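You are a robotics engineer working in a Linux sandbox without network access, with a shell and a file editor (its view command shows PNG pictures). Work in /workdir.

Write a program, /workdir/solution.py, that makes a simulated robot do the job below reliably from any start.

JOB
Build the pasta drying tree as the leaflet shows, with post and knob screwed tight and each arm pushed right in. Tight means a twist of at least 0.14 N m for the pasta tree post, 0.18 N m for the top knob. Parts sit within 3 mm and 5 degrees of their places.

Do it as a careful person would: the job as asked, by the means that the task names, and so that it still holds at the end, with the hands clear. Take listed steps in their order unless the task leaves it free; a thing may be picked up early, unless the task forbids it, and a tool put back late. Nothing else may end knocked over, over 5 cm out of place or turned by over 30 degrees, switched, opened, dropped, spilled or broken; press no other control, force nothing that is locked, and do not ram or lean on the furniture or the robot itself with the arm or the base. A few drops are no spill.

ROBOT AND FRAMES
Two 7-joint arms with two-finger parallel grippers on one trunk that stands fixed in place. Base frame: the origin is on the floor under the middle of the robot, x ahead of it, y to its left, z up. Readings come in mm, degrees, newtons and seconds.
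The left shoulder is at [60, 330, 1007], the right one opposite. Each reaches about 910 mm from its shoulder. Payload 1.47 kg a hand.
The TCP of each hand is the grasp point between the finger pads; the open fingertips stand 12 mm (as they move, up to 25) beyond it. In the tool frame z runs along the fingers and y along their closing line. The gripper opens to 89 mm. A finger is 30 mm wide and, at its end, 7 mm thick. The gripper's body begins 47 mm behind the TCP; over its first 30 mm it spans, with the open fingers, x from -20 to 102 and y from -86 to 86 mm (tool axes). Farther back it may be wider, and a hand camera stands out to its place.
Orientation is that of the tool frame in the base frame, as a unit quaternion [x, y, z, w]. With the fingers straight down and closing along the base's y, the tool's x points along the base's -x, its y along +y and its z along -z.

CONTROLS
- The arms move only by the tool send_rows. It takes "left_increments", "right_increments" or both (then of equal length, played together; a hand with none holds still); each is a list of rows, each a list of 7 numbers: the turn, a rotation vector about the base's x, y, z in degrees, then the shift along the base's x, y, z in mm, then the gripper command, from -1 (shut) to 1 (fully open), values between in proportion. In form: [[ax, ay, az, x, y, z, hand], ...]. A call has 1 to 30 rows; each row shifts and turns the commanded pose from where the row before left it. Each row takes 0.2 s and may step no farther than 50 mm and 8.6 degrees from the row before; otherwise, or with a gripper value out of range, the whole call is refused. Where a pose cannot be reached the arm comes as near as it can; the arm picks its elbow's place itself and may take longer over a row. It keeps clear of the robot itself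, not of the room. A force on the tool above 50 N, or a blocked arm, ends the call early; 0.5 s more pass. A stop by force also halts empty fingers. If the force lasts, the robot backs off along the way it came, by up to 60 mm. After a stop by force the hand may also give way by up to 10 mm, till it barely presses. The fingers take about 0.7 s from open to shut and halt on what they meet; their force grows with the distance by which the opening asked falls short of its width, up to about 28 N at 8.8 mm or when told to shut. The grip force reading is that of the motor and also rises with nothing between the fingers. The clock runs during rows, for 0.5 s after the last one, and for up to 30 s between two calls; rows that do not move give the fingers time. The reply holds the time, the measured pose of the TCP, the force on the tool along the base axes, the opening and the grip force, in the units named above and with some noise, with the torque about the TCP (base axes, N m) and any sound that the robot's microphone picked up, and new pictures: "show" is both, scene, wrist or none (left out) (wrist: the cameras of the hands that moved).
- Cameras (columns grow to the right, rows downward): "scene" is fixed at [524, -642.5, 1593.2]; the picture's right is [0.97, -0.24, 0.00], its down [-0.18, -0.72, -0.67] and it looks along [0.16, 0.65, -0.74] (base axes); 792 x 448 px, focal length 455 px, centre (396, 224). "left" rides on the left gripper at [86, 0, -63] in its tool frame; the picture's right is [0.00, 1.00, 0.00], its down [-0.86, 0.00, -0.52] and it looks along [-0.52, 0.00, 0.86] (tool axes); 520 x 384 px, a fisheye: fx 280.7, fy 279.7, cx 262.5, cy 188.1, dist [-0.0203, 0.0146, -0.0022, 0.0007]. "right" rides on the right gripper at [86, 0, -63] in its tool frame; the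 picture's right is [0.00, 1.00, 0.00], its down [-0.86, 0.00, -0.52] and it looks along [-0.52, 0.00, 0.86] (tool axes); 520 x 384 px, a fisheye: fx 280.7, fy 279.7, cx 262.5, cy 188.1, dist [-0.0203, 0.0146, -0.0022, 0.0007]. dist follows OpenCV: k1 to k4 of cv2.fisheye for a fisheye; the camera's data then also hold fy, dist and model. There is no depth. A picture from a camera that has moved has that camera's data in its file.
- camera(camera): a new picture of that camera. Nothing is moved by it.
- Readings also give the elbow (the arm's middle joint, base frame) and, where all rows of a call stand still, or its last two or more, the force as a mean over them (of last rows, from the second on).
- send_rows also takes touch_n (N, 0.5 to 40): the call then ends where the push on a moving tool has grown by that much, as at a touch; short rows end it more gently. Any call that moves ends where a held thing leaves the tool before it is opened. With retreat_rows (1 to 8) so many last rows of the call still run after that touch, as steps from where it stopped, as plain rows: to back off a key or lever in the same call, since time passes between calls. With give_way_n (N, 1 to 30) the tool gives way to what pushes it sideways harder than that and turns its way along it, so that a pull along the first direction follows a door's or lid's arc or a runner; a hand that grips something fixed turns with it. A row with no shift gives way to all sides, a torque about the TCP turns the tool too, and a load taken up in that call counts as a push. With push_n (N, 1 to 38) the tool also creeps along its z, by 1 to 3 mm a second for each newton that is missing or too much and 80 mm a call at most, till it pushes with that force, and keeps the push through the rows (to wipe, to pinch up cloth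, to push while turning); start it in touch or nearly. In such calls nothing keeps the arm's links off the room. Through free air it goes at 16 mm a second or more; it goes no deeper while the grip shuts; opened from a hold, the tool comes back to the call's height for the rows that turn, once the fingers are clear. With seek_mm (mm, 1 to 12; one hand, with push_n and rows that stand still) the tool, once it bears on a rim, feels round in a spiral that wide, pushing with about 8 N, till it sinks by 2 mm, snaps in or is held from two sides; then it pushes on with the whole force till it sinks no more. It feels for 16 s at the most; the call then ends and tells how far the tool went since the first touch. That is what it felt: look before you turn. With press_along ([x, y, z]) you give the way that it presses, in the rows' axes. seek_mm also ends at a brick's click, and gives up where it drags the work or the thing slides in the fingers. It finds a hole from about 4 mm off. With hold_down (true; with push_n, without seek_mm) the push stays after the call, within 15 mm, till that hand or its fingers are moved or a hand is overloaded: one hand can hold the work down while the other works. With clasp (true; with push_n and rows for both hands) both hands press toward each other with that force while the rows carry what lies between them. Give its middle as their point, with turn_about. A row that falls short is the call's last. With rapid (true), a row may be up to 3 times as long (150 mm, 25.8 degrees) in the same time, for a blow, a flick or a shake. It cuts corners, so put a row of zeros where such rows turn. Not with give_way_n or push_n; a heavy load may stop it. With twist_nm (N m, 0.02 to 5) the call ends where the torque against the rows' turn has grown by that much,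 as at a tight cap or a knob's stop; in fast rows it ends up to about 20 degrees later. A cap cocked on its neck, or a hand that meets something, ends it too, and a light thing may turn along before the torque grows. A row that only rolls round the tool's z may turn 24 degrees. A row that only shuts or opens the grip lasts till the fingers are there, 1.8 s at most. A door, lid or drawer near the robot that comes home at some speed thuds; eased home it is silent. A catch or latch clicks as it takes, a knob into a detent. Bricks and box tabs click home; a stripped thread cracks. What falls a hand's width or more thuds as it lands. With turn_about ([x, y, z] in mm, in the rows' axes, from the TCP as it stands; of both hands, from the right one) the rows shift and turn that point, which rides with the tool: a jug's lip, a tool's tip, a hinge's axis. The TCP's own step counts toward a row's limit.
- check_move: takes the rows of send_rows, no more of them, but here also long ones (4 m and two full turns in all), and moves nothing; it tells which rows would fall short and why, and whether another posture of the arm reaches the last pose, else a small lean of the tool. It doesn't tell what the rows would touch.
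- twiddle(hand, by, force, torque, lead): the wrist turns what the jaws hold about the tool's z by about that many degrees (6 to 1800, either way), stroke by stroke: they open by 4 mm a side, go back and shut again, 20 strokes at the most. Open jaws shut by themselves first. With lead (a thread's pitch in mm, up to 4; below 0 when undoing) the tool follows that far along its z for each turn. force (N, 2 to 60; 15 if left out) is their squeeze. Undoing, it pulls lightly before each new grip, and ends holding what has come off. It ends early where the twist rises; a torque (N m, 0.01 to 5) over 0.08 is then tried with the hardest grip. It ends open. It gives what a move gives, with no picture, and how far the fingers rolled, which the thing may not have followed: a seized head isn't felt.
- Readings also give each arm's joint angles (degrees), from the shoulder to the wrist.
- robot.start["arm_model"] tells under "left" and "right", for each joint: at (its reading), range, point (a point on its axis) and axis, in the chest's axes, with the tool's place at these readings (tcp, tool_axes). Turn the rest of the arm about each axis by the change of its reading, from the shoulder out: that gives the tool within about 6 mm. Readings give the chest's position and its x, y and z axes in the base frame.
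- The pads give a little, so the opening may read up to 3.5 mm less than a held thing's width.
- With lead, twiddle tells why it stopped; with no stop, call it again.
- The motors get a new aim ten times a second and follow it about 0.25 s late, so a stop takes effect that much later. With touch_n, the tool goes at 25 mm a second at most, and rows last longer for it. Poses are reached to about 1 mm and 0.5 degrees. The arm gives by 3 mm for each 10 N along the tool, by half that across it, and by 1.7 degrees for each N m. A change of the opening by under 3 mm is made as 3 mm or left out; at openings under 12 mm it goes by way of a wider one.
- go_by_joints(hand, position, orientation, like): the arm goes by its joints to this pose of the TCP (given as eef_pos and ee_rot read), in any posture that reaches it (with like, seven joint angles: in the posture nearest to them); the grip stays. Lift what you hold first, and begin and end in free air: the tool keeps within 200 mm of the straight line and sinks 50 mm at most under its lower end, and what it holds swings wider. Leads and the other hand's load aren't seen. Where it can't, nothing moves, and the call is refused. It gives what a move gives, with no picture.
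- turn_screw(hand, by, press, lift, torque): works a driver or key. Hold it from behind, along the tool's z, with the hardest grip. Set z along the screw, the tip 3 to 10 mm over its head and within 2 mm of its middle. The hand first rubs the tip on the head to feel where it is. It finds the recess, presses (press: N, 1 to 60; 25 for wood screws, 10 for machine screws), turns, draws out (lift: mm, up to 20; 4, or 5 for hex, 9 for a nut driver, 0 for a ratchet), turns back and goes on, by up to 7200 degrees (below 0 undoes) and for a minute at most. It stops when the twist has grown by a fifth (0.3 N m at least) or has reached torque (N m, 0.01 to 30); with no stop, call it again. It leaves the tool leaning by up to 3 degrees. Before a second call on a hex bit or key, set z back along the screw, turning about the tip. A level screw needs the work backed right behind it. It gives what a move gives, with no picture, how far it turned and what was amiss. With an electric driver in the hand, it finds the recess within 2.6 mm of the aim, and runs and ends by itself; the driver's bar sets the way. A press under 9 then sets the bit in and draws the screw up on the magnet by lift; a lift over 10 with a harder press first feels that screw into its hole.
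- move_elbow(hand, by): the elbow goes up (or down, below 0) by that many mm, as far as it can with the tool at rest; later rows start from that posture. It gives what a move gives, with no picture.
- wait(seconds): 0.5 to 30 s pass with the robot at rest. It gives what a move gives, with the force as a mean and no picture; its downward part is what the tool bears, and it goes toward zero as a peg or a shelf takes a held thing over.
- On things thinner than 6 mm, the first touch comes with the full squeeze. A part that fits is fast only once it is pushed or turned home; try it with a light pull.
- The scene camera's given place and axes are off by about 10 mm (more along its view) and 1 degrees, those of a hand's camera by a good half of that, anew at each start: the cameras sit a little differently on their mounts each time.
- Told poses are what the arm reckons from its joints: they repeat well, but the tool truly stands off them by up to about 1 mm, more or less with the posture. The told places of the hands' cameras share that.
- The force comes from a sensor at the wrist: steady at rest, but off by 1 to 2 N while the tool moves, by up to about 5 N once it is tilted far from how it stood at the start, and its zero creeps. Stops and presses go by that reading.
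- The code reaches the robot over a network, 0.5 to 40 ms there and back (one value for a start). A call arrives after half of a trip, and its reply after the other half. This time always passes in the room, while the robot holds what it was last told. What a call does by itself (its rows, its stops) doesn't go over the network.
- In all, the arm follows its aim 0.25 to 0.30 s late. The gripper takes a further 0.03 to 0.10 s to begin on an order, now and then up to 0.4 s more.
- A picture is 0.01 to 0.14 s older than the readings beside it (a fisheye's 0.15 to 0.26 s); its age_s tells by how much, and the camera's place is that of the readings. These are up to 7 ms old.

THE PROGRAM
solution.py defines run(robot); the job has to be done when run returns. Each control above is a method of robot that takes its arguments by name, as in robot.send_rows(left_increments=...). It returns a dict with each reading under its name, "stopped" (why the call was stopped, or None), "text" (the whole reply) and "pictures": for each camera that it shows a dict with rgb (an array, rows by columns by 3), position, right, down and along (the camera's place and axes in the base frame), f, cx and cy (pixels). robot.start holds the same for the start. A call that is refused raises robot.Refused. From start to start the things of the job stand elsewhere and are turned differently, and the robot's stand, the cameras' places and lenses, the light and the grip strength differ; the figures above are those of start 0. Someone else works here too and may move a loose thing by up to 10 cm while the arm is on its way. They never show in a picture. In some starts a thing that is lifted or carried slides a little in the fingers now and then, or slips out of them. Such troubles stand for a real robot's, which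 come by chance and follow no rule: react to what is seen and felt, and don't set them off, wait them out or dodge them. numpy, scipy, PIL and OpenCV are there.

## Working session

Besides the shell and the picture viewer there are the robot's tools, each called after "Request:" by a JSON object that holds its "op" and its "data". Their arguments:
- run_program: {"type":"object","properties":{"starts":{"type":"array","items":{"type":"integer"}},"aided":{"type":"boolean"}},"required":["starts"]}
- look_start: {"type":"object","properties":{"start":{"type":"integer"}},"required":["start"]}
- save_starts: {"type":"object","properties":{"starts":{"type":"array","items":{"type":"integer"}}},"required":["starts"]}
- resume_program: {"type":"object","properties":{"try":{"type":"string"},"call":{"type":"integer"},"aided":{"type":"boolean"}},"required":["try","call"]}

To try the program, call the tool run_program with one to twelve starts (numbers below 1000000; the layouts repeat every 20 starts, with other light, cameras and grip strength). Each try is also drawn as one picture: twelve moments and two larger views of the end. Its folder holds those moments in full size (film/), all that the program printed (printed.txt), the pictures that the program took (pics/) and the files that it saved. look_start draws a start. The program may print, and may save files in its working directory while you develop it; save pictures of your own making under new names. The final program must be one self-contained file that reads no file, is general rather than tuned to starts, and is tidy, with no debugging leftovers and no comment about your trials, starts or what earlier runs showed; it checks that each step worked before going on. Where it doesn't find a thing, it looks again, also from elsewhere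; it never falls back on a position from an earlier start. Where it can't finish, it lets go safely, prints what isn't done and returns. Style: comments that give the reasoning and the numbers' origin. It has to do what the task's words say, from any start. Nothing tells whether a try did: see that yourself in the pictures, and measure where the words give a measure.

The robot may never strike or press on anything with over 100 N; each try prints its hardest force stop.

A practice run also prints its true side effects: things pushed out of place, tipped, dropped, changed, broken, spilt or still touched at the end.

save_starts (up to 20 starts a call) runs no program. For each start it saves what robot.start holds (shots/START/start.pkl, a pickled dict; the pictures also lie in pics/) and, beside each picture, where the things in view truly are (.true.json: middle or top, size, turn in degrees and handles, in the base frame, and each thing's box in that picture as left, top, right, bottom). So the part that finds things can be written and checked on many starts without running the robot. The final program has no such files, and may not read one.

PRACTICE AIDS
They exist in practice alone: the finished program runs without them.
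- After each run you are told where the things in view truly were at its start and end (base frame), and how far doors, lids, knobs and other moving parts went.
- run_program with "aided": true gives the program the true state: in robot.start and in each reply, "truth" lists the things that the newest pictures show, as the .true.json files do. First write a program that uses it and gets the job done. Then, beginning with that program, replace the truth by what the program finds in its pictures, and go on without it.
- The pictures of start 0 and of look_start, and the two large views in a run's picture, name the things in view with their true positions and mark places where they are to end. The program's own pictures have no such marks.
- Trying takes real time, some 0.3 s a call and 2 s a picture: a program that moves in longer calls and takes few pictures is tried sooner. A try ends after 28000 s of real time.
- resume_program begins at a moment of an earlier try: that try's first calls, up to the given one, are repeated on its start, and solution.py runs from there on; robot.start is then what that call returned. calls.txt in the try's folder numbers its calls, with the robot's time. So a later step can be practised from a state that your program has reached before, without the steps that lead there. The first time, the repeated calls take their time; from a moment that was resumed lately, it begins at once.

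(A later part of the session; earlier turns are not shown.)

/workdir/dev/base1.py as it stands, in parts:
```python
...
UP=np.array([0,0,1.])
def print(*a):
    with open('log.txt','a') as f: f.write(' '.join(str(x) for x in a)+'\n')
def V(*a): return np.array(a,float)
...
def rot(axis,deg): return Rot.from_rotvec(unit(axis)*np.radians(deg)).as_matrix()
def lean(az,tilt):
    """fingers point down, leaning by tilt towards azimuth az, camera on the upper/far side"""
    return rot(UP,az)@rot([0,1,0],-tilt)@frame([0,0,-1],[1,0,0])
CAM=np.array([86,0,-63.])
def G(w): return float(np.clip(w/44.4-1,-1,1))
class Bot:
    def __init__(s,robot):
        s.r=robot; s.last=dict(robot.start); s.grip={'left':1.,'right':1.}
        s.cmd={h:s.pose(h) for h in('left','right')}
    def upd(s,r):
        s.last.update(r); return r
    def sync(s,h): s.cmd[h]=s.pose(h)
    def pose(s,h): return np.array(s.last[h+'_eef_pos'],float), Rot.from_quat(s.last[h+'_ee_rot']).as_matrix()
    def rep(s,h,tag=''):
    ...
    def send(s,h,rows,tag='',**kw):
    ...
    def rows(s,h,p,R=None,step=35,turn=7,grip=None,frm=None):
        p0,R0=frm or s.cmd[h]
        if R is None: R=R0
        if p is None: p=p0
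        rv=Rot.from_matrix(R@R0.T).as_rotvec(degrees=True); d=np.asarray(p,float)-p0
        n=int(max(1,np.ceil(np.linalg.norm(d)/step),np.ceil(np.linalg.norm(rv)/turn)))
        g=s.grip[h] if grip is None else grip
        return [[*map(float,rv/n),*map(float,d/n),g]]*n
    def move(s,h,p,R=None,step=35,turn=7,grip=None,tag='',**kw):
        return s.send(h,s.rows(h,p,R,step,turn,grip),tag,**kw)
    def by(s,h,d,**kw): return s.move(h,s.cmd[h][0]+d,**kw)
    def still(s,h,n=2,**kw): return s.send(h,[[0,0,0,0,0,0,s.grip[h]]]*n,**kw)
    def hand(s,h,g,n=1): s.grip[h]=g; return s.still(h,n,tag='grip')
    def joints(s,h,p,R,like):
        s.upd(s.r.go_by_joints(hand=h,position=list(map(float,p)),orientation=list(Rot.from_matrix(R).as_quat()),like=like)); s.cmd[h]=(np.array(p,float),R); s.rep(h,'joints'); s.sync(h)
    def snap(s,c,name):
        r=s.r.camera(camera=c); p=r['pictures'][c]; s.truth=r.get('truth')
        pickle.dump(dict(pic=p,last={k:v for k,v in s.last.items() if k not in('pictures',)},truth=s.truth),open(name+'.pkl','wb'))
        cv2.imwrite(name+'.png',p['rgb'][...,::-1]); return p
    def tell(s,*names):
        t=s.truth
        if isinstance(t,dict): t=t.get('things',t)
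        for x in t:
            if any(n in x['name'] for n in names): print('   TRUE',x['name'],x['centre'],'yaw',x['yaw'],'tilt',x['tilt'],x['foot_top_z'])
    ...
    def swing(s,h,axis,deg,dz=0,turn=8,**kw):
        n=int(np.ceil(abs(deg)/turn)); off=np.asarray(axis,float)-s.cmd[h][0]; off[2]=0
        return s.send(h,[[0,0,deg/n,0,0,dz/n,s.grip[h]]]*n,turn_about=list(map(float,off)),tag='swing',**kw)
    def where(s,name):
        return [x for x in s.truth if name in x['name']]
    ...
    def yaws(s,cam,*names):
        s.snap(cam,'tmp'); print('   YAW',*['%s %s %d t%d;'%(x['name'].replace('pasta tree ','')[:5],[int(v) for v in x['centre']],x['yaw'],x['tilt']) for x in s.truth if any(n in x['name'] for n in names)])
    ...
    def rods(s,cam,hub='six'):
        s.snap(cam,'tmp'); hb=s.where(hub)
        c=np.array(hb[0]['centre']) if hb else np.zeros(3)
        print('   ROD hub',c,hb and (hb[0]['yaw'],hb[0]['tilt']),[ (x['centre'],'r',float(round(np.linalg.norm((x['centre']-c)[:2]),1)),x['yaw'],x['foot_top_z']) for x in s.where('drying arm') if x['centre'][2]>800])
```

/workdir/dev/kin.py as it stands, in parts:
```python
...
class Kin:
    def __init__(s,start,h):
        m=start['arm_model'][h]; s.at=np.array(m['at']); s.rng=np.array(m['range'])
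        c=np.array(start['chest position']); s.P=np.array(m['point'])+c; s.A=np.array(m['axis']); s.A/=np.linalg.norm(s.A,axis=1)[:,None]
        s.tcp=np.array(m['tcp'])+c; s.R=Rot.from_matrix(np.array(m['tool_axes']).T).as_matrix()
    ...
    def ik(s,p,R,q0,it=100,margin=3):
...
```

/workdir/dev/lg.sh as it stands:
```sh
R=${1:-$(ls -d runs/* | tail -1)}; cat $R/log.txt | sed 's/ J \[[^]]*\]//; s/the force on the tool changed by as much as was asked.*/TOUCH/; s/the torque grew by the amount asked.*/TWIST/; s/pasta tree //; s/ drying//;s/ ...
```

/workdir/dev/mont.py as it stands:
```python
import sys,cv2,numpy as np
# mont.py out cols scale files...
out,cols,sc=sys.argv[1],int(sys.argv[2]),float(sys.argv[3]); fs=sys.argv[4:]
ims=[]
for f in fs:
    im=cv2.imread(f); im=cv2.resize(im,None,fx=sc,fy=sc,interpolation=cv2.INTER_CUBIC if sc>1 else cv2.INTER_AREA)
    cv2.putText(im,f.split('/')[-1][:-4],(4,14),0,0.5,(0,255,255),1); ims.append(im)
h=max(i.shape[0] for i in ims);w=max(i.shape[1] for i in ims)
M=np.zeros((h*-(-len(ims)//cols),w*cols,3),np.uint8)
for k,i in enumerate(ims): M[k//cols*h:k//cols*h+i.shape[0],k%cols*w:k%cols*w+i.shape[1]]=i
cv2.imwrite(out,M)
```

View /workdir/v/a.png

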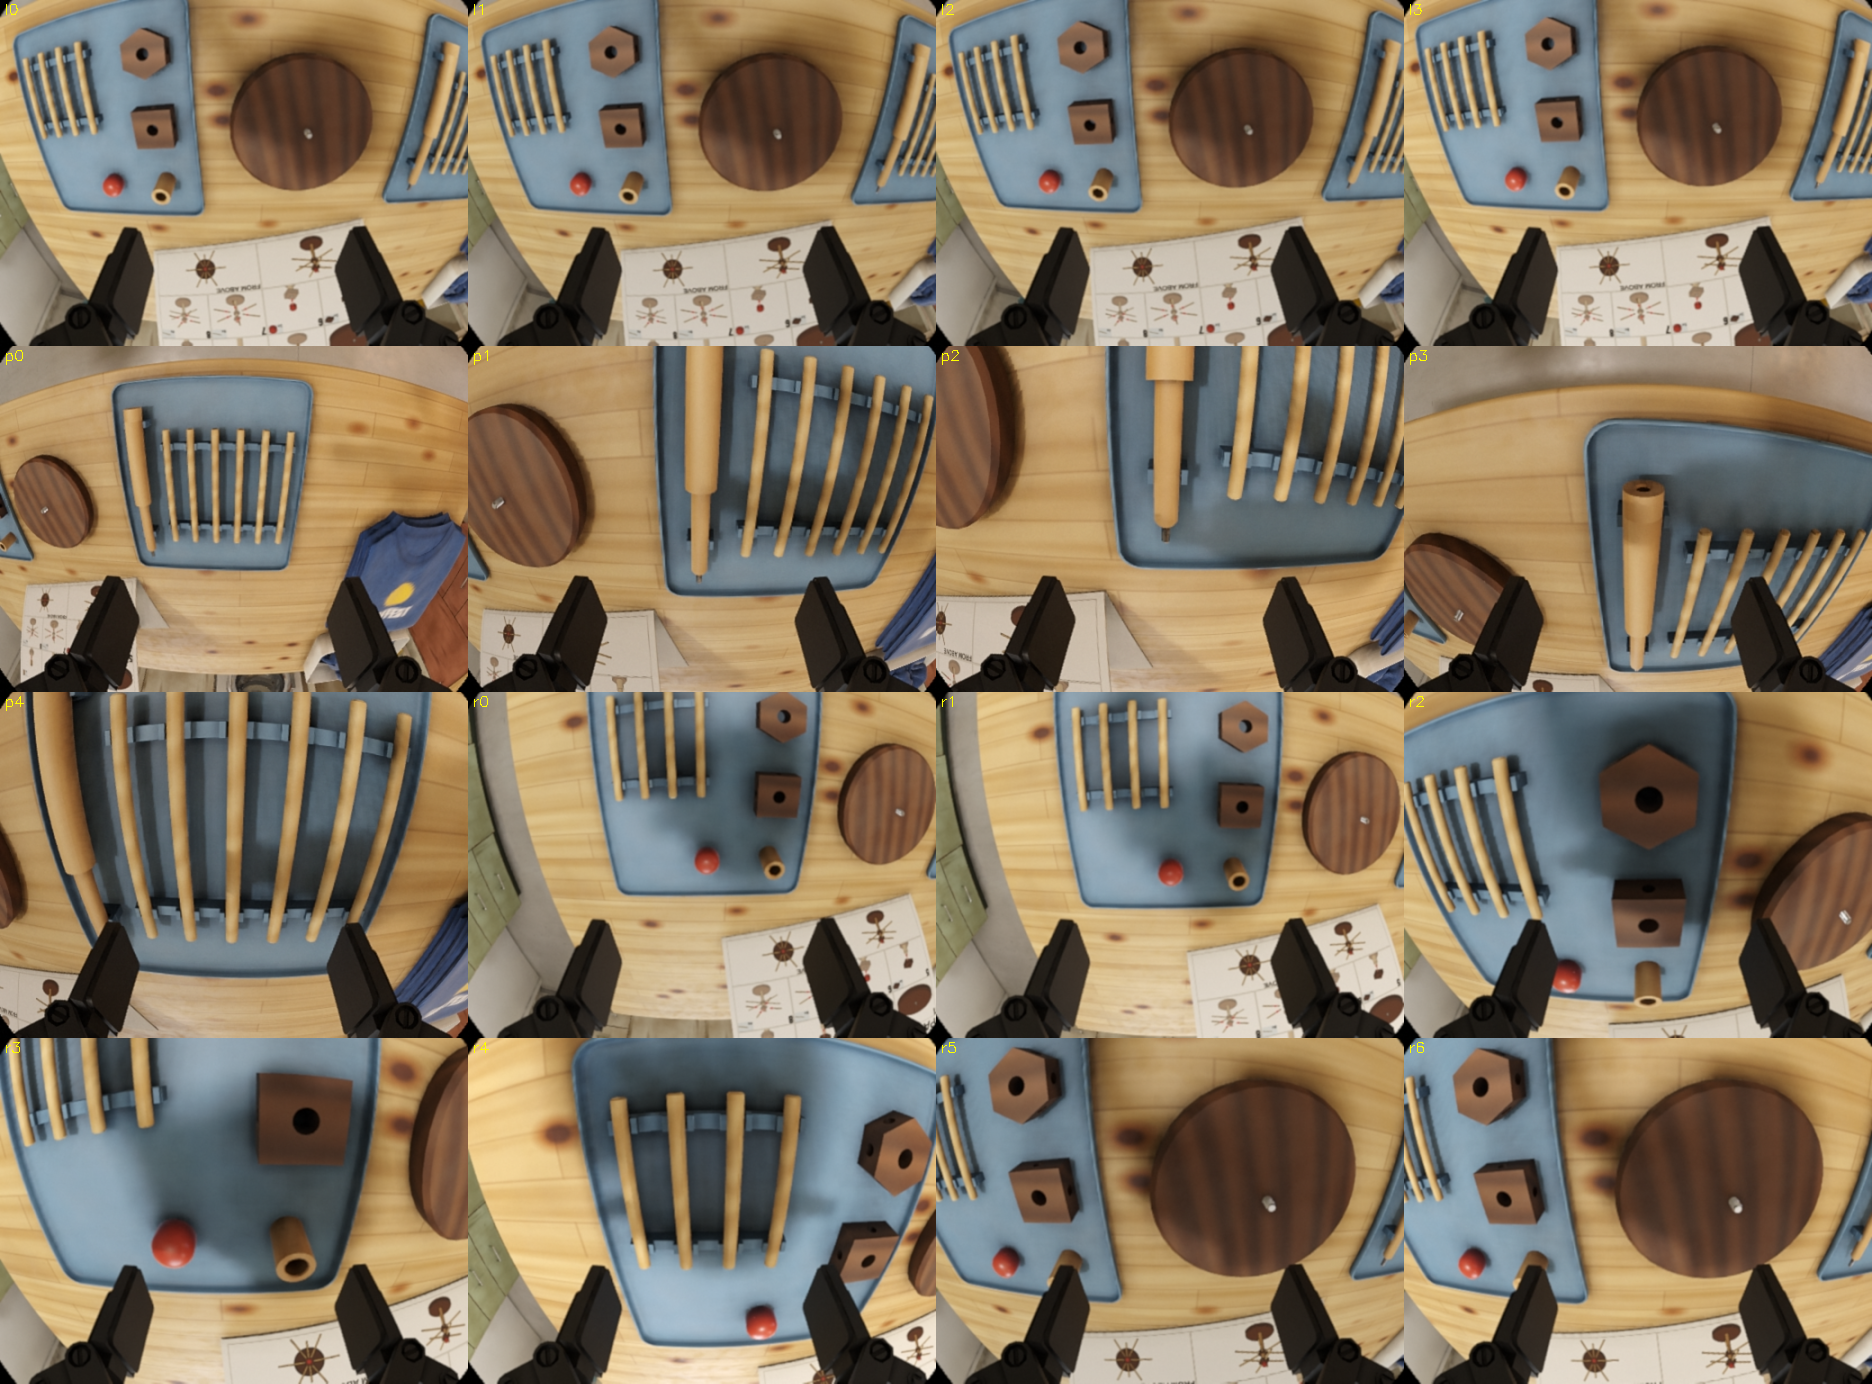

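```bash
cd /workdir && cat > dev/e14.py <<'EOF'
def run(robot):
    b=Bot(robot); L,Rt='left','right'; b.grip[Rt]=G(60); b.grip[L]=-1
    c=V(696,75.6,0); A=('knob','hub','post','foot')
    b.by(L,V(-30,30,60)); b.sync(L); b.move(L,[560,300,1000])
    b.move(Rt,[600,-200,1080],lean(0,40),grip=G(24))
    b.joints(L,[640,351,900],lean(-1,40),[0,0,0,110,0,70,0])
    # reversed end
    b.move(L,[674,351.2,830],lean(-1,0),grip=G(24))
    b.move(L,[674,351.2,773],step=12); b.hand(L,-1)
    b.by(L,V(0,0,60),step=15)
    az=108; u=rot(UP,az)@V(1,0,0)
    b.move(L,[640,300,944]); b.move(L,c+u*(28+95+25)+V(0,0,944),lean(az,0))
    b.move(L,c+u*(28+95-5)+V(0,0,944),step=3); b.by(L,-u*20,step=1,touch_n=4); b.rods(L); b.by(L,-u*4); b.still(L);b.rods(L); b.by(L,u*8); b.still(L); b.rods(L); b.by(L,-u*6); b.still(L)
    b.hand(L,G(24)); b.by(L,V(0,0,50)); b.rods(L)
    # second, then swing
    b.move(L,[600,330,1000],lean(-1,0))
    b.move(L,[675,386.4,830],lean(-1,40),grip=G(24))
    b.move(L,[675,386.4,773],step=12); b.hand(L,-1)
    b.by(L,V(0,0,60),step=15); b.move(L,[520,380,1000]); b.yaws(L,*A)
    az=168; u=rot(UP,az)@V(1,0,0); c=V(696.5,75.6,0)
    b.move(L,c+u*(28+95+35)+V(0,0,1000),lean(az-180,40)); b.move(L,c+u*(28+95+15)+V(0,0,944)); b.snap(L,'q0'); b.yaws(L,*A)
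    b.move(L,c+u*(28+95-5)+V(0,0,944),step=3); b.by(L,-u*20,step=1,touch_n=3); b.rods(L)
    for i in range(4):
        b.swing(L,c,-15,turn=3); b.yaws(L,*A); b.rods(L)
    b.hand(L,G(24)); b.by(L,V(0,0,50)); b.rods(L); b.yaws(L,*A); b.snap(L,'q1')
    b.move(L,[560,400,1050]); b.snap('scene','s0'); b.tell('hub')
    hb=b.where('square')[0]; c=V(*hb['centre'][:2],0); az=hb['yaw']%90+180
    b.move(Rt,[632,-210,830],lean(1,40)); b.move(Rt,[632,-210,773],step=12); b.hand(Rt,-1); b.by(Rt,V(0,0,60),step=15); b.snap(Rt,'q2')
    u=rot(UP,az)@V(1,0,0)
    b.move(Rt,[560,-200,1030]); b.move(Rt,c+u*(27+68+15)+V(0,0,1015),lean(az-180,40)); b.snap(Rt,'q3'); b.rods(Rt,'square')
    b.move(Rt,c+u*(27+68-5)+V(0,0,1015),step=3); b.by(Rt,-u*20,step=1,touch_n=3); b.rods(Rt,'square')
    for i in range(4):
        b.swing(Rt,c,-20,turn=4); b.yaws(Rt,*A); b.rods(Rt,'square')
    b.hand(Rt,G(24)); b.by(Rt,V(0,0,50)); b.rods(Rt,'square'); b.yaws(Rt,*A); b.snap(Rt,'q4')
EOF
cat dev/base1.py dev/e14.py > solution.py
```

```text
(no output)
```

Request:
{"op": "resume_program", "data": {"try": "runs/009_start0", "call": 373, "aided": true}}

```text
start 0: the program ran to its end; ended at 666 s after 86 calls; force stops 0; side effects: none; picture: runs/015_start0/film.png
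truly, at the start (base frame, mm): pasta tree foot middle [699.0, 87.0, 761.0], turned -164.0 degrees; six-sided hub middle [596.0, -115.0, 757.0], turned -89.0 degrees; long drying arm middle [678.0, 526.0, 761.0], turned -1.0 degrees; long drying arm middle [677.0, 491.0, 761.0], turned -1.0 degrees; long drying arm middle [676.0, 456.0, 761.0], turned -1.0 degrees; long drying arm middle [676.0, 421.0, 761.0], turned -1.0 degrees; long drying arm middle [675.0, 386.0, 761.0], turned -1.0 degrees; long drying arm middle [674.0, 351.0, 761.0], turned -1.0 degrees; square hub middle [696.0, -113.0, 757.0], turned -89.0 degrees; short drying arm middle [632.0, -210.0, 761.0], turned 1.0 degrees; short drying arm middle [633.0, -245.0, 761.0], turned 1.0 degrees; short drying arm middle [634.0, -280.0, 761.0], turned 1.0 degrees; short drying arm middle [634.0, -315.0, 761.0], turned 1.0 degrees; spacer sleeve middle [791.0, -112.0, 766.0], turned -89.0 degrees; pasta tree post middle [673.0, 304.0, 766.0], turned -91.0 degrees; top knob middle [792.0, -202.0, 761.0], turned -89.0 degrees
truly, at the end (base frame, mm): pasta tree foot middle [687.0, 96.0, 761.0], turned 108.0 degrees; six-sided hub middle [687.0, 96.0, 931.0], turned -147.0 degrees; long drying arm middle [678.0, 527.0, 761.0], turned -1.0 degrees; long drying arm middle [677.0, 492.0, 761.0], turned -1.0 degrees; long drying arm middle [676.0, 457.0, 761.0], turned -1.0 degrees; long drying arm middle [676.0, 422.0, 761.0], turned -1.0 degrees; long drying arm middle [682.0, 202.0, 927.0], turned -88.0 degrees; long drying arm middle [777.0, 153.0, 927.0], turned 32.0 degrees; square hub middle [687.0, 96.0, 1002.0], turned -145.0 degrees; short drying arm middle [503.0, 86.0, 745.0], turned -84.0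 degrees; short drying arm middle [633.0, -245.0, 761.0], turned 1.0 degrees; short drying arm middle [634.0, -280.0, 761.0], turned 1.0 degrees; short drying arm middle [634.0, -315.0, 761.0], turned 1.0 degrees; spacer sleeve middle [687.0, 96.0, 967.0], turned -161.0 degrees; pasta tree post middle [687.0, 96.0, 898.0], turned 160.0 degrees; top knob middle [687.0, 96.0, 1032.0], turned 142.0 degrees
```

```bash
cd /workdir && bash dev/lg.sh | tail -n +9 | cut -c1-240; cd runs/015_start0; python3 ../../dev/mont.py ../../v/a.png 3 1 q0.png q1.png q2.png q3.png q4.png
```

```text
 l at [639.8 300.3 943.6] e [-0.2  0.3 -0.4] a [-0.2 -0.1  0.1] F [0.3, -0.8, 0.3] T [0.11, 0.03, 0] gap 9.6 28.0 t 592.9
 l at [649.8 216.7 944.1] e [-0.5  0.3  0.1] a [ 0.2 -0.1 -0. ] F [0.2, -0.4, -0.2] T [0.05, 0.05, 0] gap 9.6 28.1 t 596.9
 l at [658.1 189.2 943.4] e [-1.4  1.4 -0.6] a [ 0.2 -0.1 -0. ] F [0.6, 0.9, 0.4] T [0.11, 0.06, 0.05] gap 9.6 27.6 t 599.7
 l at [663.2 174.7 943.7] e [-2.5  5.9 -0.3] a [ 0.2 -0.1  0.2] F [0.4, 0.6, 0.3] T [0.07, 0.06, 0.03] gap 9.6 28.0 t 603.9 stopped in row 18 (left hand): TOUCH
   ROD hub [696.  75. 931.] (-72, 0) [([663, 176, 931], 'r', 106.3, 108, [925, 938])]
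 l at [663.2 174.2 943.8] e [-1.2  3.3  0.1] a [0.2 0.  0.2] F [-1.2, 4.5, 0.9] T [0.03, 0.02, 0] gap 9.6 28.0 t 604.6
 l at [663.2 174.1 943.9] e [-1.2  3.2  0.2] a [0.2 0.  0.2] F [-1.4, 4.4, 0.8] T [0.05, 0, 0.01] gap 9.6 27.1 t 605.5
   ROD hub [696.  75. 931.] (-72, 0) [([663, 175, 932], 'r', 105.3, 108, [925, 938])]
 l at [661.4 177.9 943.6] e [-0.6 -0.6 -0.1] a [ 0.  -0.2  0.2] F [3, -0.5, -0.1] T [0.04, 0, 0.23] gap 9.6 28.4 t 606.3
 l at [661.3 178.2 943.6] e [-0.7 -0.3 -0.1] a [-0.  -0.   0.2] F [2.4, -0.6, 0.1] T [0.05, -0.02, 0.19] gap 9.6 27.6 t 607.2
   ROD hub [696.  75. 931.] (-72, 0) [([661, 179, 931], 'r', 109.7, 109, [925, 938])]
 l at [663.1 174.5 943.6] e [-0.7  1.7 -0.1] a [0.2 0.  0.1] F [-0.6, 2.5, 0.5] T [0.09, 0.01, 0.03] gap 9.6 28.1 t 607.9
 l at [663.1 174.5 943.5] e [-0.7  1.7 -0.2] a [0.2 0.  0.1] F [-0.7, 2.6, 0.4] T [0.07, -0.02, 0.03] gap 9.6 28.2 t 608.9
grip l at [663.4 172.5 943.7] e [-0.4 -0.3  0. ] a [0.2 0.  0.1] F [0.1, -0.5, 0.2] T [0.07, 0.01, 0] gap 24.4 0.0 t 609.8
 l at [663.3 171.5 993.2] e [-0.5 -1.3 -0.5] a [0.2 0.  0.1] F [0.4, -0.6, -0.7] T [0.08, 0.06, 0.01] gap 24.4 0.1 t 610.7
   ROD hub [696.  75. 931.] (-72, 0) [([662, 176, 928], 'r', 106.6, 108, [918, 937])]
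 l at [ 599.1  329.2 1000.6] e [-0.9 -0.8  0.6] a [ 0.2 -0.1 -0.4] F [-0.1, -0.6, 0.2] T [0.07, -0.01, 0.01] gap 24.4 0.0 t 614.4
 l at [674.9 385.3 830.5] e [-0.1 -1.1  0.5] a [ 0.3 -0.1 -0.1] F [0, -0.9, -0.1] T [0.11, -0.01, 0.11] gap 24.4 0.1 t 616.4
 l at [674.4 386.1 773.2] e [-0.6 -0.3  0.2] a [ 0.2  0.  -0. ] F [-0.1, -0.3, 0.6] T [0.08, 0, 0.09] gap 24.4 0.1 t 617.9
grip l at [674.3 385.2 773.3] e [-0.7 -1.2  0.3] a [ 0.2  0.  -0. ] F [-0.2, -0.9, -0.3] T [0.09, -0.08, 0.11] gap 9.6 27.7 t 618.8
 l at [674.4 384.7 833.9] e [-0.6 -1.7  0.9] a [ 0.3  0.  -0.1] F [-0.1, -0.6, -0.5] T [0.05, -0.04, 0.07] gap 9.6 28.1 t 620.1
 l at [ 519.1  379.3 1000.5] e [-0.9 -0.7  0.5] a [ 0.1  0.  -0. ] F [0, -0.9, -0.4] T [0.09, -0.02, 0.11] gap 9.6 27.7 t 622.2
   YAW foot [696, 76, 761] -179 t0; six-s [696, 75, 931] -72 t0; squar [696, 76, 1002] -70 t0; post [696, 76, 898] -125 t0; top k [696, 76, 1032] -143 t0;
 l at [ 541.4  108.3 1000.3] e [-0.6 -0.2  0.3] a [ 0.3  0.1 -0.1] F [0.2, -0.9, -0.2] T [0.08, 0.02, 0.12] gap 9.6 28.0 t 624.3
 l at [560.5 103.6 944. ] e [-1.  -0.7  0. ] a [ 0.3  0.1 -0.2] F [0, -0.8, -0.5] T [0.07, -0.05, 0.1] gap 9.6 27.9 t 625.3
   YAW foot [696, 76, 761] -179 t0; six-s [696, 75, 931] -72 t0; squar [696, 76, 1002] -70 t0; post [696, 76, 898] -125 t0; top k [696, 76, 1032] -143 t0;
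 l at [579.7  99.9 944.7] e [-1.4 -0.2  0.7] a [ 0.4  0.4 -0.1] F [-0.8, -1.1, -2.8] T [0.15, 0.22, 0.12] gap 9.6 27.6 t 628.0
 l at [592.   97.1 944.9] e [-8.6  1.1  0.9] a [ 0.3  0.1 -0.2] F [-1, -0.7, -1.2] T [0.12, 0.14, 0.1] gap 9.6 28.0 t 631.9 stopped in row 17 (left hand): TOUCH
   ROD hub [696.  75. 931.] (-72, 0) [([593, 97, 933], 'r', 105.3, -12, [925, 941]), ([662, 176, 928], 'r', 106.6, 108, [918, 937])]
swing l at [602.4 125.1 944.6] e [ 1.3  1.7 -0.3] a [-0.3  0.   1.4] F [-0.5, 1.2, -0.3] T [0.1, 0.03, 0.6] gap 9.9 28.2 t 633.4
   YAW foot [699, 82, 761] 172 t0; six-s [699, 81, 931] -82 t0; squar [700, 81, 1002] -81 t0; post [699, 81, 898] -136 t0; top k [699, 81, 1032] -154 t0;
   ROD hub [699.  81. 931.] (-82, 0) [([602, 125, 933], 'r', 106.5, -25, [925, 941]), ([686, 186, 928], 'r', 105.8, 97, [918, 937])]
swing l at [617.5 146.4 944.5] e [ 0.7 -0.1 -0.4] a [-0.1 -0.1  1.2] F [0, -0.3, -1.6] T [0.16, 0.05, 0.58] gap 9.9 28.1 t 634.9
   YAW foot [699, 79, 761] 157 t0; six-s [699, 78, 931] -98 t0; squar [700, 78, 1002] -96 t0; post [699, 79, 898] -151 t0; top k [699, 79, 1032] -169 t0;
   ROD hub [699.  78. 931.] (-98, 0) [([618, 146, 933], 'r', 105.8, -40, [925, 941]), ([716, 183, 928], 'r', 106.4, 80, [918, 937])]
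swing l at [638.8 165.1 945.5] e [1.  0.4 0.6] a [ 0.1 -0.   0.8] F [0.8, -0.7, -2.1] T [0.14, 0.01, 0.49] gap 9.9 27.9 t 636.5
   YAW foot [699, 79, 761] 142 t0; six-s [699, 78, 931] -113 t0; squar [700, 78, 1002] -112 t0; post [699, 79, 898] -166 t0; top k [699, 78, 1032] 175 t0;
   ROD hub [699.  78. 931.] (-113, 0) [([639, 165, 935], 'r', 105.7, -56, [925, 945]), ([745, 174, 928], 'r', 106.5, 64, [918, 937])]
swing l at [663.3 176.8 945.2] e [ 0.4 -0.   0.3] a [-0.2 -0.1  0.7] F [2.9, -0.5, -0.5] T [0.11, -0.03, 0.61] gap 9.9 27.7 t 638.8
   YAW foot [700, 77, 761] 127 t0; six-s [699, 77, 931] -128 t0; squar [699, 77, 1002] -127 t0; post [699, 77, 898] 179 t0; top k [699, 77, 1032] 161 t0;
   ROD hub [699.  77. 931.] (-128, 0) [([663, 177, 935], 'r', 106.3, -70, [925, 944]), ([768, 159, 928], 'r', 107.2, 49, [918, 937])]
grip l at [663.4 176.7 945.2] e [ 0.5 -0.1  0.3] a [-0.2 -0.1  0.2] F [0.3, -1.3, 0.2] T [0.11, 0.04, 0.02] gap 24.1 0.1 t 640.5
 l at [663.2 177.4 994.7] e [ 0.3  0.6 -0.2] a [-0.   0.   0.1] F [0.4, -1, -0.2] T [0.07, 0.04, 0.01] gap 24.1 0.1 t 641.4
   ROD hub [699.  77. 931.] (-128, 0) [([661, 176, 927], 'r', 106, -69, [916, 937]), ([768, 159, 927], 'r', 107.2, 50, [918, 937])]
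   YAW foot [700, 77, 761] 127 t0; six-s [699, 77, 931] -128 t0; squar [700, 77, 1002] -127 t0; post [700, 77, 898] 179 t0; top k [700, 77, 1032] 161 t0;
 l at [ 559.7  399.3 1049.7] e [-0.3 -0.7 -0.3] a [-0.2 -0.2  0.1] F [0.3, -1.4, -0.2] T [0.08, 0.03, 0.03] gap 24.1 0.1 t 643.6
   TRUE six-sided hub [699, 77, 931] yaw -128.0 tilt 0 [918, 944]
   TRUE square hub [700, 77, 1002] yaw -127.0 tilt 0 [989, 1015]
 r at [ 632.2 -209.2  827.8] e [ 0.2  0.8 -2.2] a [-0.  -0.3  0.1] F [0.4, -0.2, -0.1] T [0.03, 0.03, 0] gap 23.8 0.1 t 646.0
 r at [ 632.5 -208.5  772.9] e [ 0.5  1.5 -0.1] a [-0.  -0.3  0.1] F [-0.4, 0.1, 2.4] T [0.01, 0.06, -0.02] gap 23.8 0.0 t 647.7
grip r at [ 631.9 -209.5  772.8] e [-0.1  0.5 -0.2] a [ 0.  -0.4 -0. ] F [0.7, 0.2, 2.6] T [0.01, 0.05, -0.05] gap 9.6 27.5 t 648.8
 r at [ 631.5 -209.6  831.3] e [-0.5  0.4 -1.7] a [-0.  -0.2  0.1] F [0.5, 0.3, -0.4] T [-0.01, 0.05, -0.05] gap 9.6 27.9 t 650.1
 r at [ 559.4 -199.  1027.7] e [-0.6  1.  -2.3] a [-0.  -0.2  0.1] F [0.5, 0.1, 0.2] T [0, 0.07, -0.03] gap 9.6 27.9 t 651.8
 r at [ 633.4   -9.9 1013.2] e [-0.4  0.9 -1.8] a [ 0.2 -0.1  0.1] F [0.4, 0.2, 0] T [-0.02, 0.05, 0] gap 9.6 28.1 t 654.2
   ROD hub [ 700.   77. 1002.] (-127, 0) [([661, 176, 927], 'r', 106.4, -69, [916, 937]), ([768, 159, 927], 'r', 106.5, 50, [918, 937]), ([634, -9, 1001], 'r', 108.4, 53, [995, 1007])]
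 r at [ 645.4    4.1 1014.7] e [-0.4 -1.  -0.3] a [ 0.4 -0.2  0.1] F [-2.8, -3, 2.4] T [0.01, 0.04, 0.05] gap 9.6 27.9 t 656.2
 r at [ 646.2    5.6 1014. ] e [-11.7 -15.5  -1. ] a [ 0.3 -0.3 -0. ] F [0.3, 0, 0.3] T [0.01, 0.03, 0.01] gap 9.6 28.0 t 657.3 stopped in row 3 (right hand): TOUCH
   ROD hub [ 700.   77. 1002.] (-127, 0) [([661, 176, 927], 'r', 106.4, -69, [916, 937]), ([768, 159, 927], 'r', 106.5, 50, [917, 937]), ([646, 6, 1002], 'r', 89.2, 53, [996, 1008])]
swing r at [ 623.3   28.7 1014.8] e [-1.7  0.4  0.8] a [0.2 0.3 0.4] F [-3.6, -2, 2.5] T [0.02, -0.01, 0.06] gap 9.6 28.2 t 658.8
   YAW foot [693, 83, 762] 121 t0; six-s [694, 83, 932] -134 t0; squar [695, 83, 1003] -132 t0; post [694, 84, 899] 173 t0; top k [695, 84, 1033] 155 t0;
   ROD hub [ 695.   83. 1003.] (-132, 0) [([666, 186, 927], 'r', 107, -75, [917, 938]), ([770, 158, 927], 'r', 106.1, 44, [917, 938]), ([624, 29, 1002], 'r', 89.2, 33, [997, 1008])]
swing r at [ 611.7   56.9 1013.1] e [-1.2  0.  -0.9] a [-0.1  0.5 -0.1] F [-3.2, -1.1, 0.6] T [-0.01, 0.07, -0.01] gap 9.6 28.1 t 660.4
   YAW foot [694, 89, 761] 114 t0; six-s [694, 89, 931] -141 t0; squar [695, 89, 1002] -139 t0; post [695, 89, 898] 166 t0; top k [695, 89, 1032] 148 t0;
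   ROD hub [ 695.   89. 1002.] (-139, 0) [([680, 194, 927], 'r', 106.1, -82, [916, 937]), ([779, 153, 927], 'r', 105.6, 37, [917, 937]), ([612, 57, 1001], 'r', 89, 13, [994, 1008])]
swing r at [ 611.8   84.9 1015.1] e [ 0.5 -3.   1.1] a [-0.2  0.3 -0.7] F [-0.9, -2.2, 1] T [-0.04, 0.02, -0.16] gap 9.6 28.5 t 661.9
   YAW foot [692, 91, 763] 112 t1; six-s [695, 93, 933] -142 t1; squar [696, 94, 1004] -141 t1; post [694, 93, 900] 165 t1; top k [696, 95, 1034] 146 t1;
   ROD hub [ 696.   94. 1004.] (-141, 1) [([683, 199, 927], 'r', 105.8, -84, [915, 939]), ([781, 156, 927], 'r', 105.2, 35, [915, 939]), ([612, 85, 1003], 'r', 84.5, -8, [996, 1010])]
swing r at [ 619.3  115.7 1017.6] e [-1.  -1.9  3.6] a [-0.3 -0.3 -0.4] F [-3.6, -2.6, 4.3] T [-0.13, -0.1, -0.31] gap 9.9 28.2 t 663.5
   YAW foot [688, 97, 766] 108 t3; six-s [695, 102, 936] -147 t3; squar [699, 104, 1007] -146 t3; post [694, 101, 903] 160 t3; top k [700, 105, 1037] 142 t3;
   ROD hub [ 699.  104. 1007.] (-146, 3) [([692, 208, 929], 'r', 104.2, -89, [915, 942]), ([786, 157, 927], 'r', 101.9, 31, [912, 941]), ([620, 115, 1005], 'r', 79.8, -28, [997, 1014])]
grip r at [ 618.   115.2 1016.5] e [-2.3 -2.4  2.5] a [-0.6 -0.3 -1. ] F [0.5, 0.2, -0.1] T [0, 0.05, -0.05] gap 23.8 0.0 t 665.3 heard: thud
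 r at [ 619.5  117.8 1062.9] e [-0.8  0.2 -1.1] a [0.  0.2 0.1] F [0.3, 0.1, -0.5] T [-0.01, 0.02, -0.03] gap 23.8 0.0 t 666.2
   ROD hub [ 687.   96. 1002.] (-145, 0) [([682, 202, 927], 'r', 106.1, -88, [916, 937]), ([777, 153, 927], 'r', 106.5, 32, [918, 937])]
   YAW foot [687, 96, 761] 108 t0; six-s [687, 96, 931] -147 t0; squar [687, 96, 1002] -145 t0; post [687, 96, 898] 160 t0; top k [687, 96, 1032] 142 t0;
```

View /workdir/v/a.png

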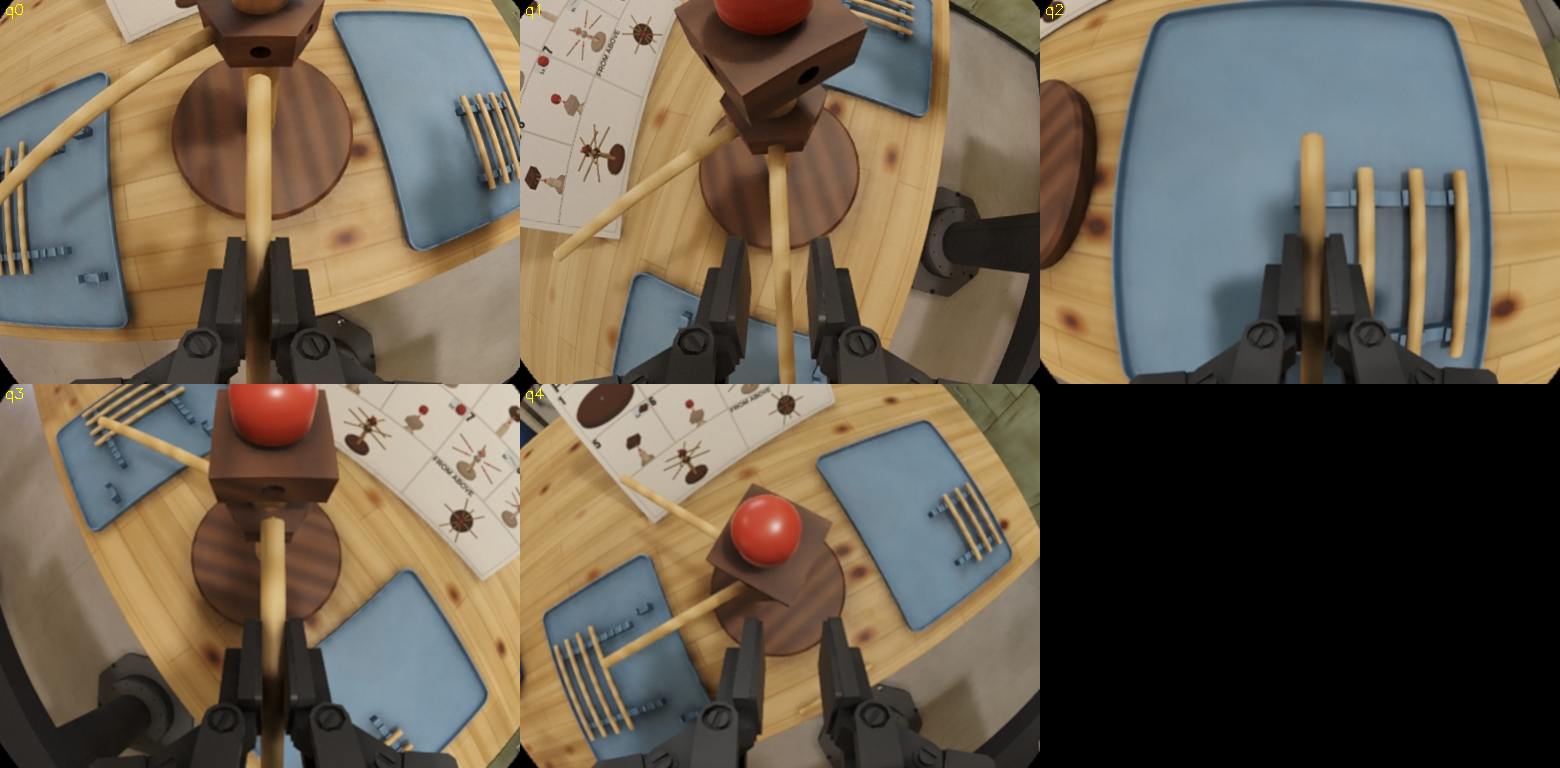

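```bash
cd /workdir && cat > dev/reach.py <<'EOF'
import sys,pickle,json,glob,numpy as np
sys.path.insert(0,'dev')
from kin import Kin
exec(open('dev/base1.py').read().split('class Bot')[0].replace('def print','def _print'))
def truth(s):
    out={}
    for f in glob.glob(f'shots/{s}/pics/*scene.true.json')+glob.glob(f'shots/{s}/pics/*t.true.json'):
        for t in json.load(open(f))['things']:
            out.setdefault(t['name'],{})[tuple(t['centre'])]=t
    return {k:list(v.values()) for k,v in out.items()}
if __name__=='__main__':
  for s in range(20):
    st=pickle.load(open(f'shots/{s}/start.pkl','rb')); T=truth(s)
    K={h:Kin(st,h) for h in('left','right')}
    sh={'left':V(60,330),'right':V(60,-330)}
    f=np.array(T['pasta tree foot'][0]['centre'])
    def ok(h,p,R):
        q,e=K[h].ik(p,R,[0,0,0,110,0,70,0] if h=='left' else [20,0,0,110,0,70,0]); return e<0.1
    line=f'{s:2d} foot {f[:2]} post {T["pasta tree post"][0]["centre"][:2]} hex {T["six-sided hub"][0]["centre"][:2] if "six-sided hub" in T else None} '
    for h in K:
        d=f[:2]-sh[h]; az=np.degrees(np.arctan2(d[1],d[0])); line+=f' | {h[0]} d {np.linalg.norm(d):.0f} az {az:.0f}'
        for t in (20,30,40):
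            amp=max([a for a in range(0,91,10) if ok(h,V(*f[:2],1047),lean(az+a,t)) and ok(h,V(*f[:2],1047),lean(az-a,t))] or [-1])
            line+=f' {t}:{amp}'
        if h=='right': line+=f' hub {ok(h,V(*f[:2],1070),lean(az,40))}'
    print(line, st['chest position'])
EOF
python3 dev/reach.py; python3 -c "
import pickle;st=pickle.load(open('shots/0/start.pkl','rb'));print(st['arm_model']['right'])"
```

```text
 0 foot [699.  87.] post [673.0, 304.0] hex [596.0, -115.0]  | l d 684 az -21 20:70 30:80 40:80 | r d 763 az 33 20:-1 30:40 40:50 hub True [0.1, -0.1, 1006.9]
 1 foot [724.  62.] post [736.0, 253.0] hex [646.0, -181.0]  | l d 716 az -22 20:50 30:60 40:70 | r d 771 az 31 20:-1 30:30 40:50 hub True [-0.1, -0.1, 1007.0]
 2 foot [689.  38.] post [696.0, 260.0] hex [595.0, -165.0]  | l d 693 az -25 20:60 30:70 40:70 | r d 729 az 30 20:40 30:60 40:60 hub True [-0.1, 0.1, 1006.9]
 3 foot [691.  39.] post [683.0, 264.0] hex [589.0, -173.0]  | l d 695 az -25 20:60 30:70 40:70 | r d 731 az 30 20:40 30:60 40:60 hub True [-0.1, 0.0, 1007.0]
 4 foot [705.  92.] post [683.0, 321.0] hex [592.0, -128.0]  | l d 688 az -20 20:70 30:70 40:80 | r d 771 az 33 20:-1 30:30 40:50 hub True [-0.1, 0.0, 1007.0]
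 5 foot [648.  33.] post [689.0, 241.0] hex [586.0, -176.0]  | l d 659 az -27 20:90 30:90 40:90 | r d 691 az 32 20:70 30:70 40:80 hub True [-0.1, 0.0, 1007.0]
 6 foot [733. -90.] post [742.0, 168.0] hex [652.0, -266.0]  | l d 793 az -32 20:-1 30:10 40:40 | r d 715 az 20 20:50 30:60 40:70 hub True [-0.0, 0.2, 1006.8]
 7 foot [681. -13.] post [672.0, 204.0] hex [588.0, -231.0]  | l d 709 az -29 20:50 30:60 40:70 | r d 697 az 27 20:60 30:70 40:70 hub True [0.2, 0.1, 1006.9]
 8 foot [641. 103.] post [683.0, 319.0] hex [586.0, -128.0]  | l d 624 az -21 20:90 30:90 40:90 | r d 725 az 37 20:40 30:60 40:60 hub True [-0.0, -0.1, 1007.2]
 9 foot [716.  64.] post [737.0, 241.0] hex [632.0, -170.0]  | l d 708 az -22 20:50 30:70 40:70 | r d 765 az 31 20:-1 30:40 40:50 hub True [0.0, -0.1, 1007.0]
10 foot [667.  53.] post [683.0, 259.0] hex [598.0, -159.0]  | l d 667 az -25 20:80 30:80 40:80 | r d 718 az 32 20:50 30:60 40:70 hub True [0.1, -0.0, 1007.1]
11 foot [666.  52.] post [676.0, 264.0] hex [596.0, -164.0]  | l d 667 az -25 20:80 30:80 40:80 | r d 716 az 32 20:50 30:60 40:70 hub True [-0.0, 0.1, 1007.0]
12 foot [711. -57.] post [736.0, 158.0] hex [637.0, -271.0]  | l d 757 az -31 20:-1 30:40 40:50 | r d 706 az 23 20:60 30:70 40:70 hub True [0.1, 0.1, 1007.0]
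13 foot [719.  98.] post [724.0, 311.0] hex [647.0, -102.0]  | l d 699 az -19 20:60 30:70 40:70 | r d 786 az 33 20:-1 30:20 40:40 hub True [0.0, 0.2, 1006.9]
14 foot [679.  59.] post [692.0, 267.0] hex [595.0, -165.0]  | l d 676 az -24 20:80 30:80 40:80 | r d 731 az 32 20:40 30:60 40:60 hub True [0.1, -0.1, 1006.8]
15 foot [723.  46.] post [672.0, 247.0] hex [583.0, -182.0]  | l d 721 az -23 20:50 30:60 40:70 | r d 762 az 30 20:-1 30:40 40:50 hub True [-0.0, -0.1, 1007.0]
16 foot [720.  64.] post [687.0, 253.0] hex [595.0, -165.0]  | l d 712 az -22 20:50 30:60 40:70 | r d 769 az 31 20:-1 30:40 40:50 hub True [0.2, 0.2, 1007.0]
17 foot [725. 115.] post [669.0, 293.0] hex [593.0, -129.0]  | l d 699 az -18 20:60 30:70 40:70 | r d 800 az 34 20:-1 30:0 40:30 hub True [-0.1, 0.1, 1007.1]
18 foot [702.  62.] post [741.0, 267.0] hex [645.0, -165.0]  | l d 696 az -23 20:60 30:70 40:70 | r d 752 az 31 20:10 30:40 40:60 hub True [0.0, -0.2, 1007.1]
19 foot [724. 106.] post [730.0, 307.0] hex [650.0, -128.0]  | l d 701 az -19 20:60 30:70 40:70 | r d 794 az 33 20:-1 30:10 40:40 hub True [-0.0, 0.0, 1007.0]
{'at': [66.37, -15.83, -37.23, 121.37, -10.03, 71.6, -146.62], 'range': [[-175.0, 175.0], [-116.0, 118.0], [-175.0, 175.0], [-3.0, 181.0], [-175.0, 175.0], [-95.0, 178.0], [-175.0, 175.0]], 'point': [[60.0, -330.0, 0.0], [60.0, -330.0, 0.0], [28.0, -403.2, 281.9], [73.2, -379.1, 293.3], [372.1, -198.3, 257.7], [372.1, -198.3, 257.7], [435.6, -156.5, 160.7]], 'axis': [[0.0, 0.0, 1.0], [-0.9161, 0.4009, 0.0], [-0.1094, -0.25, 0.9621], [-0.4961, 0.8525, 0.1651], [0.7924, 0.5222, -0.3154], [-0.5503, 0.835, -0.0001], [0.0003, 0.0, -1.0]], 'slides': [False, False, False, False, False, False, False], 'tcp': [435.6, -156.5, 10.9], 'tool_axes': [[-1.0, -0.0001, -0.0003], [-0.0001, 1.0, 0.0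], [0.0003, 0.0, -1.0]]}
```

```bash
cd /workdir && cat > dev/e15.py <<'EOF'
def run(robot):
    b=Bot(robot); L,Rt='left','right'; known={}
    def note():
        for x in b.truth or []:
            known.setdefault(x['name'],[])
            l=known[x['name']]
            if 'arm' in x['name']:
                l[:]=[y for y in l if np.linalg.norm(V(*y['centre'])-x['centre'])>12]+[x]
            else: l[:]=[x]
    def snap(h,name):
        b.snap(h,name); note()
    def get(n): return [x for k in known if n in k for x in known[k]]
    pickle.dump({k:v for k,v in robot.start.items()},open('start.pkl','wb'))
    for h,s in((L,1),(Rt,-1)):
        b.joints(h,[560,s*280,1060],lean(0,31),[0,0,0,110,0,70,0] if h==L else [20,0,0,110,0,70,0])
    for h,s in((L,1),(Rt,-1)):
        T=V(680,s*220,745)
        for i,(az,t,d) in enumerate([(0,31,420),(-45,50,310),(-45,12,290),(0,31,250),(45,12,290),(45,50,310)]):
            R=lean(az*s,t); a=R@V(-.5176,0,.8556)
            b.send(h,b.rows(h,T-a*d-R@CAM,R,step=48,turn=8.4)+[[0,0,0,0,0,0,1]]*2); snap(h,'c%s%d'%(h[0],i))
        b.move(h,[520,s*330,1050],lean(0,31),step=48,turn=8.4)
    def near(n,p):
        return min([x for x in b.truth if n in x['name']],key=lambda x:np.linalg.norm(V(*x['centre'])-p))
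    def show(tag,x): print('  T',tag,x['name'],x['centre'],x['yaw'],x['tilt'])
    def visit(h,n,x,tag,tilt,dz,w,off=0,az0=0):
        show('before',x)
        for k in range(2):
            yaw=x['yaw']; m={'six':60,'square':90}.get(n,180)
            az={'post':(yaw+180)%180-90,'long':(yaw+90)%180-90,'short':(yaw+90)%180-90,'six':(yaw+90+30)%60-30,'square':(yaw+45)%90-45}.get(n,az0)
            p=V(*x['centre'])+rot(UP,az)@V(off,0,dz)
            b.send(h,b.rows(h,p+V(0,0,70),lean(az,tilt),step=48,turn=8.4,grip=G(w))+[[0,0,0,0,0,0,G(w)]]*2); snap(h,tag+'_h%d'%k)
            y=near(n,x['centre']); show('hover',y)
            moved=np.linalg.norm(V(*y['centre'])-x['centre'])>3; x=y
            if not moved: break
            print('MOVED',n)
        r=b.move(h,p,step=12,touch_n=8) if False else b.move(h,p,step=14)
        b.hand(h,-1); snap(h,tag+'_g'); y=near(n,x['centre']); show('grip',y)
        if np.linalg.norm(V(*y['centre'])-x['centre'])>3: print('MOVED LATE',n)
        b.by(h,V(0,0,60),step=20); b.move(h,p+V(-20,0,220),lean(az,90 if n=='post' else tilt)); b.still(h,3); snap(h,tag+'_u')
        show('up',near(n,b.pose(h)[0])); print('   rel',b.pose(h)[1].T@(V(*near(n,b.pose(h)[0])['centre'])-b.pose(h)[0]),'was',lean(az,tilt).T@(V(*y['centre'])-p))
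        b.move(h,p+V(0,0,60),lean(az,tilt)); b.move(h,p+V(0,0,1),step=14); b.hand(h,G(w)); b.by(h,V(0,0,70))
    jobs=[(L,'post',0,0,8,48,-30,0),(Rt,'six',0,40,16,80,0,0),(Rt,'spacer',0,40,12,50,0,15),(Rt,'square',0,40,16,78,0,0),(Rt,'knob',0,40,15,56,0,15),
          (L,'long',0,40,12,24,0,0),(L,'long',3,40,12,24,0,0),(Rt,'short',3,40,12,24,0,0),(Rt,'short',1,40,12,24,0,0)]
    for j,(h,n,i,tilt,dz,w,off,az0) in enumerate(jobs):
        try:
            x=sorted([x for x in get(n) if x['centre'][2]<800],key=lambda x:x['centre'][1])[i]
            visit(h,n,x,'j%d%s'%(j,n),tilt,dz,w,off,az0)
        except Exception as e: print('ERR',n,repr(e)); b.sync(h); b.hand(h,G(w)); b.by(h,V(0,0,70))
        if j+1==len(jobs) or jobs[j+1][0]!=h:
            f=get('foot')[0]['centre']
            if j<5: 
                b.send(h,b.rows(h,V(f[0]-40,f[1],900),lean(-20 if h==L else 25,40),step=48,turn=8.4,grip=1)+[[0,0,0,0,0,0,1]]*2); snap(h,'f'+h[0])
            b.move(h,[520,330 if h==L else -330,1000],lean(0,31),step=48,turn=8.4)
EOF
cat dev/base1.py dev/e15.py > solution.py
```

```text
(no output)
```

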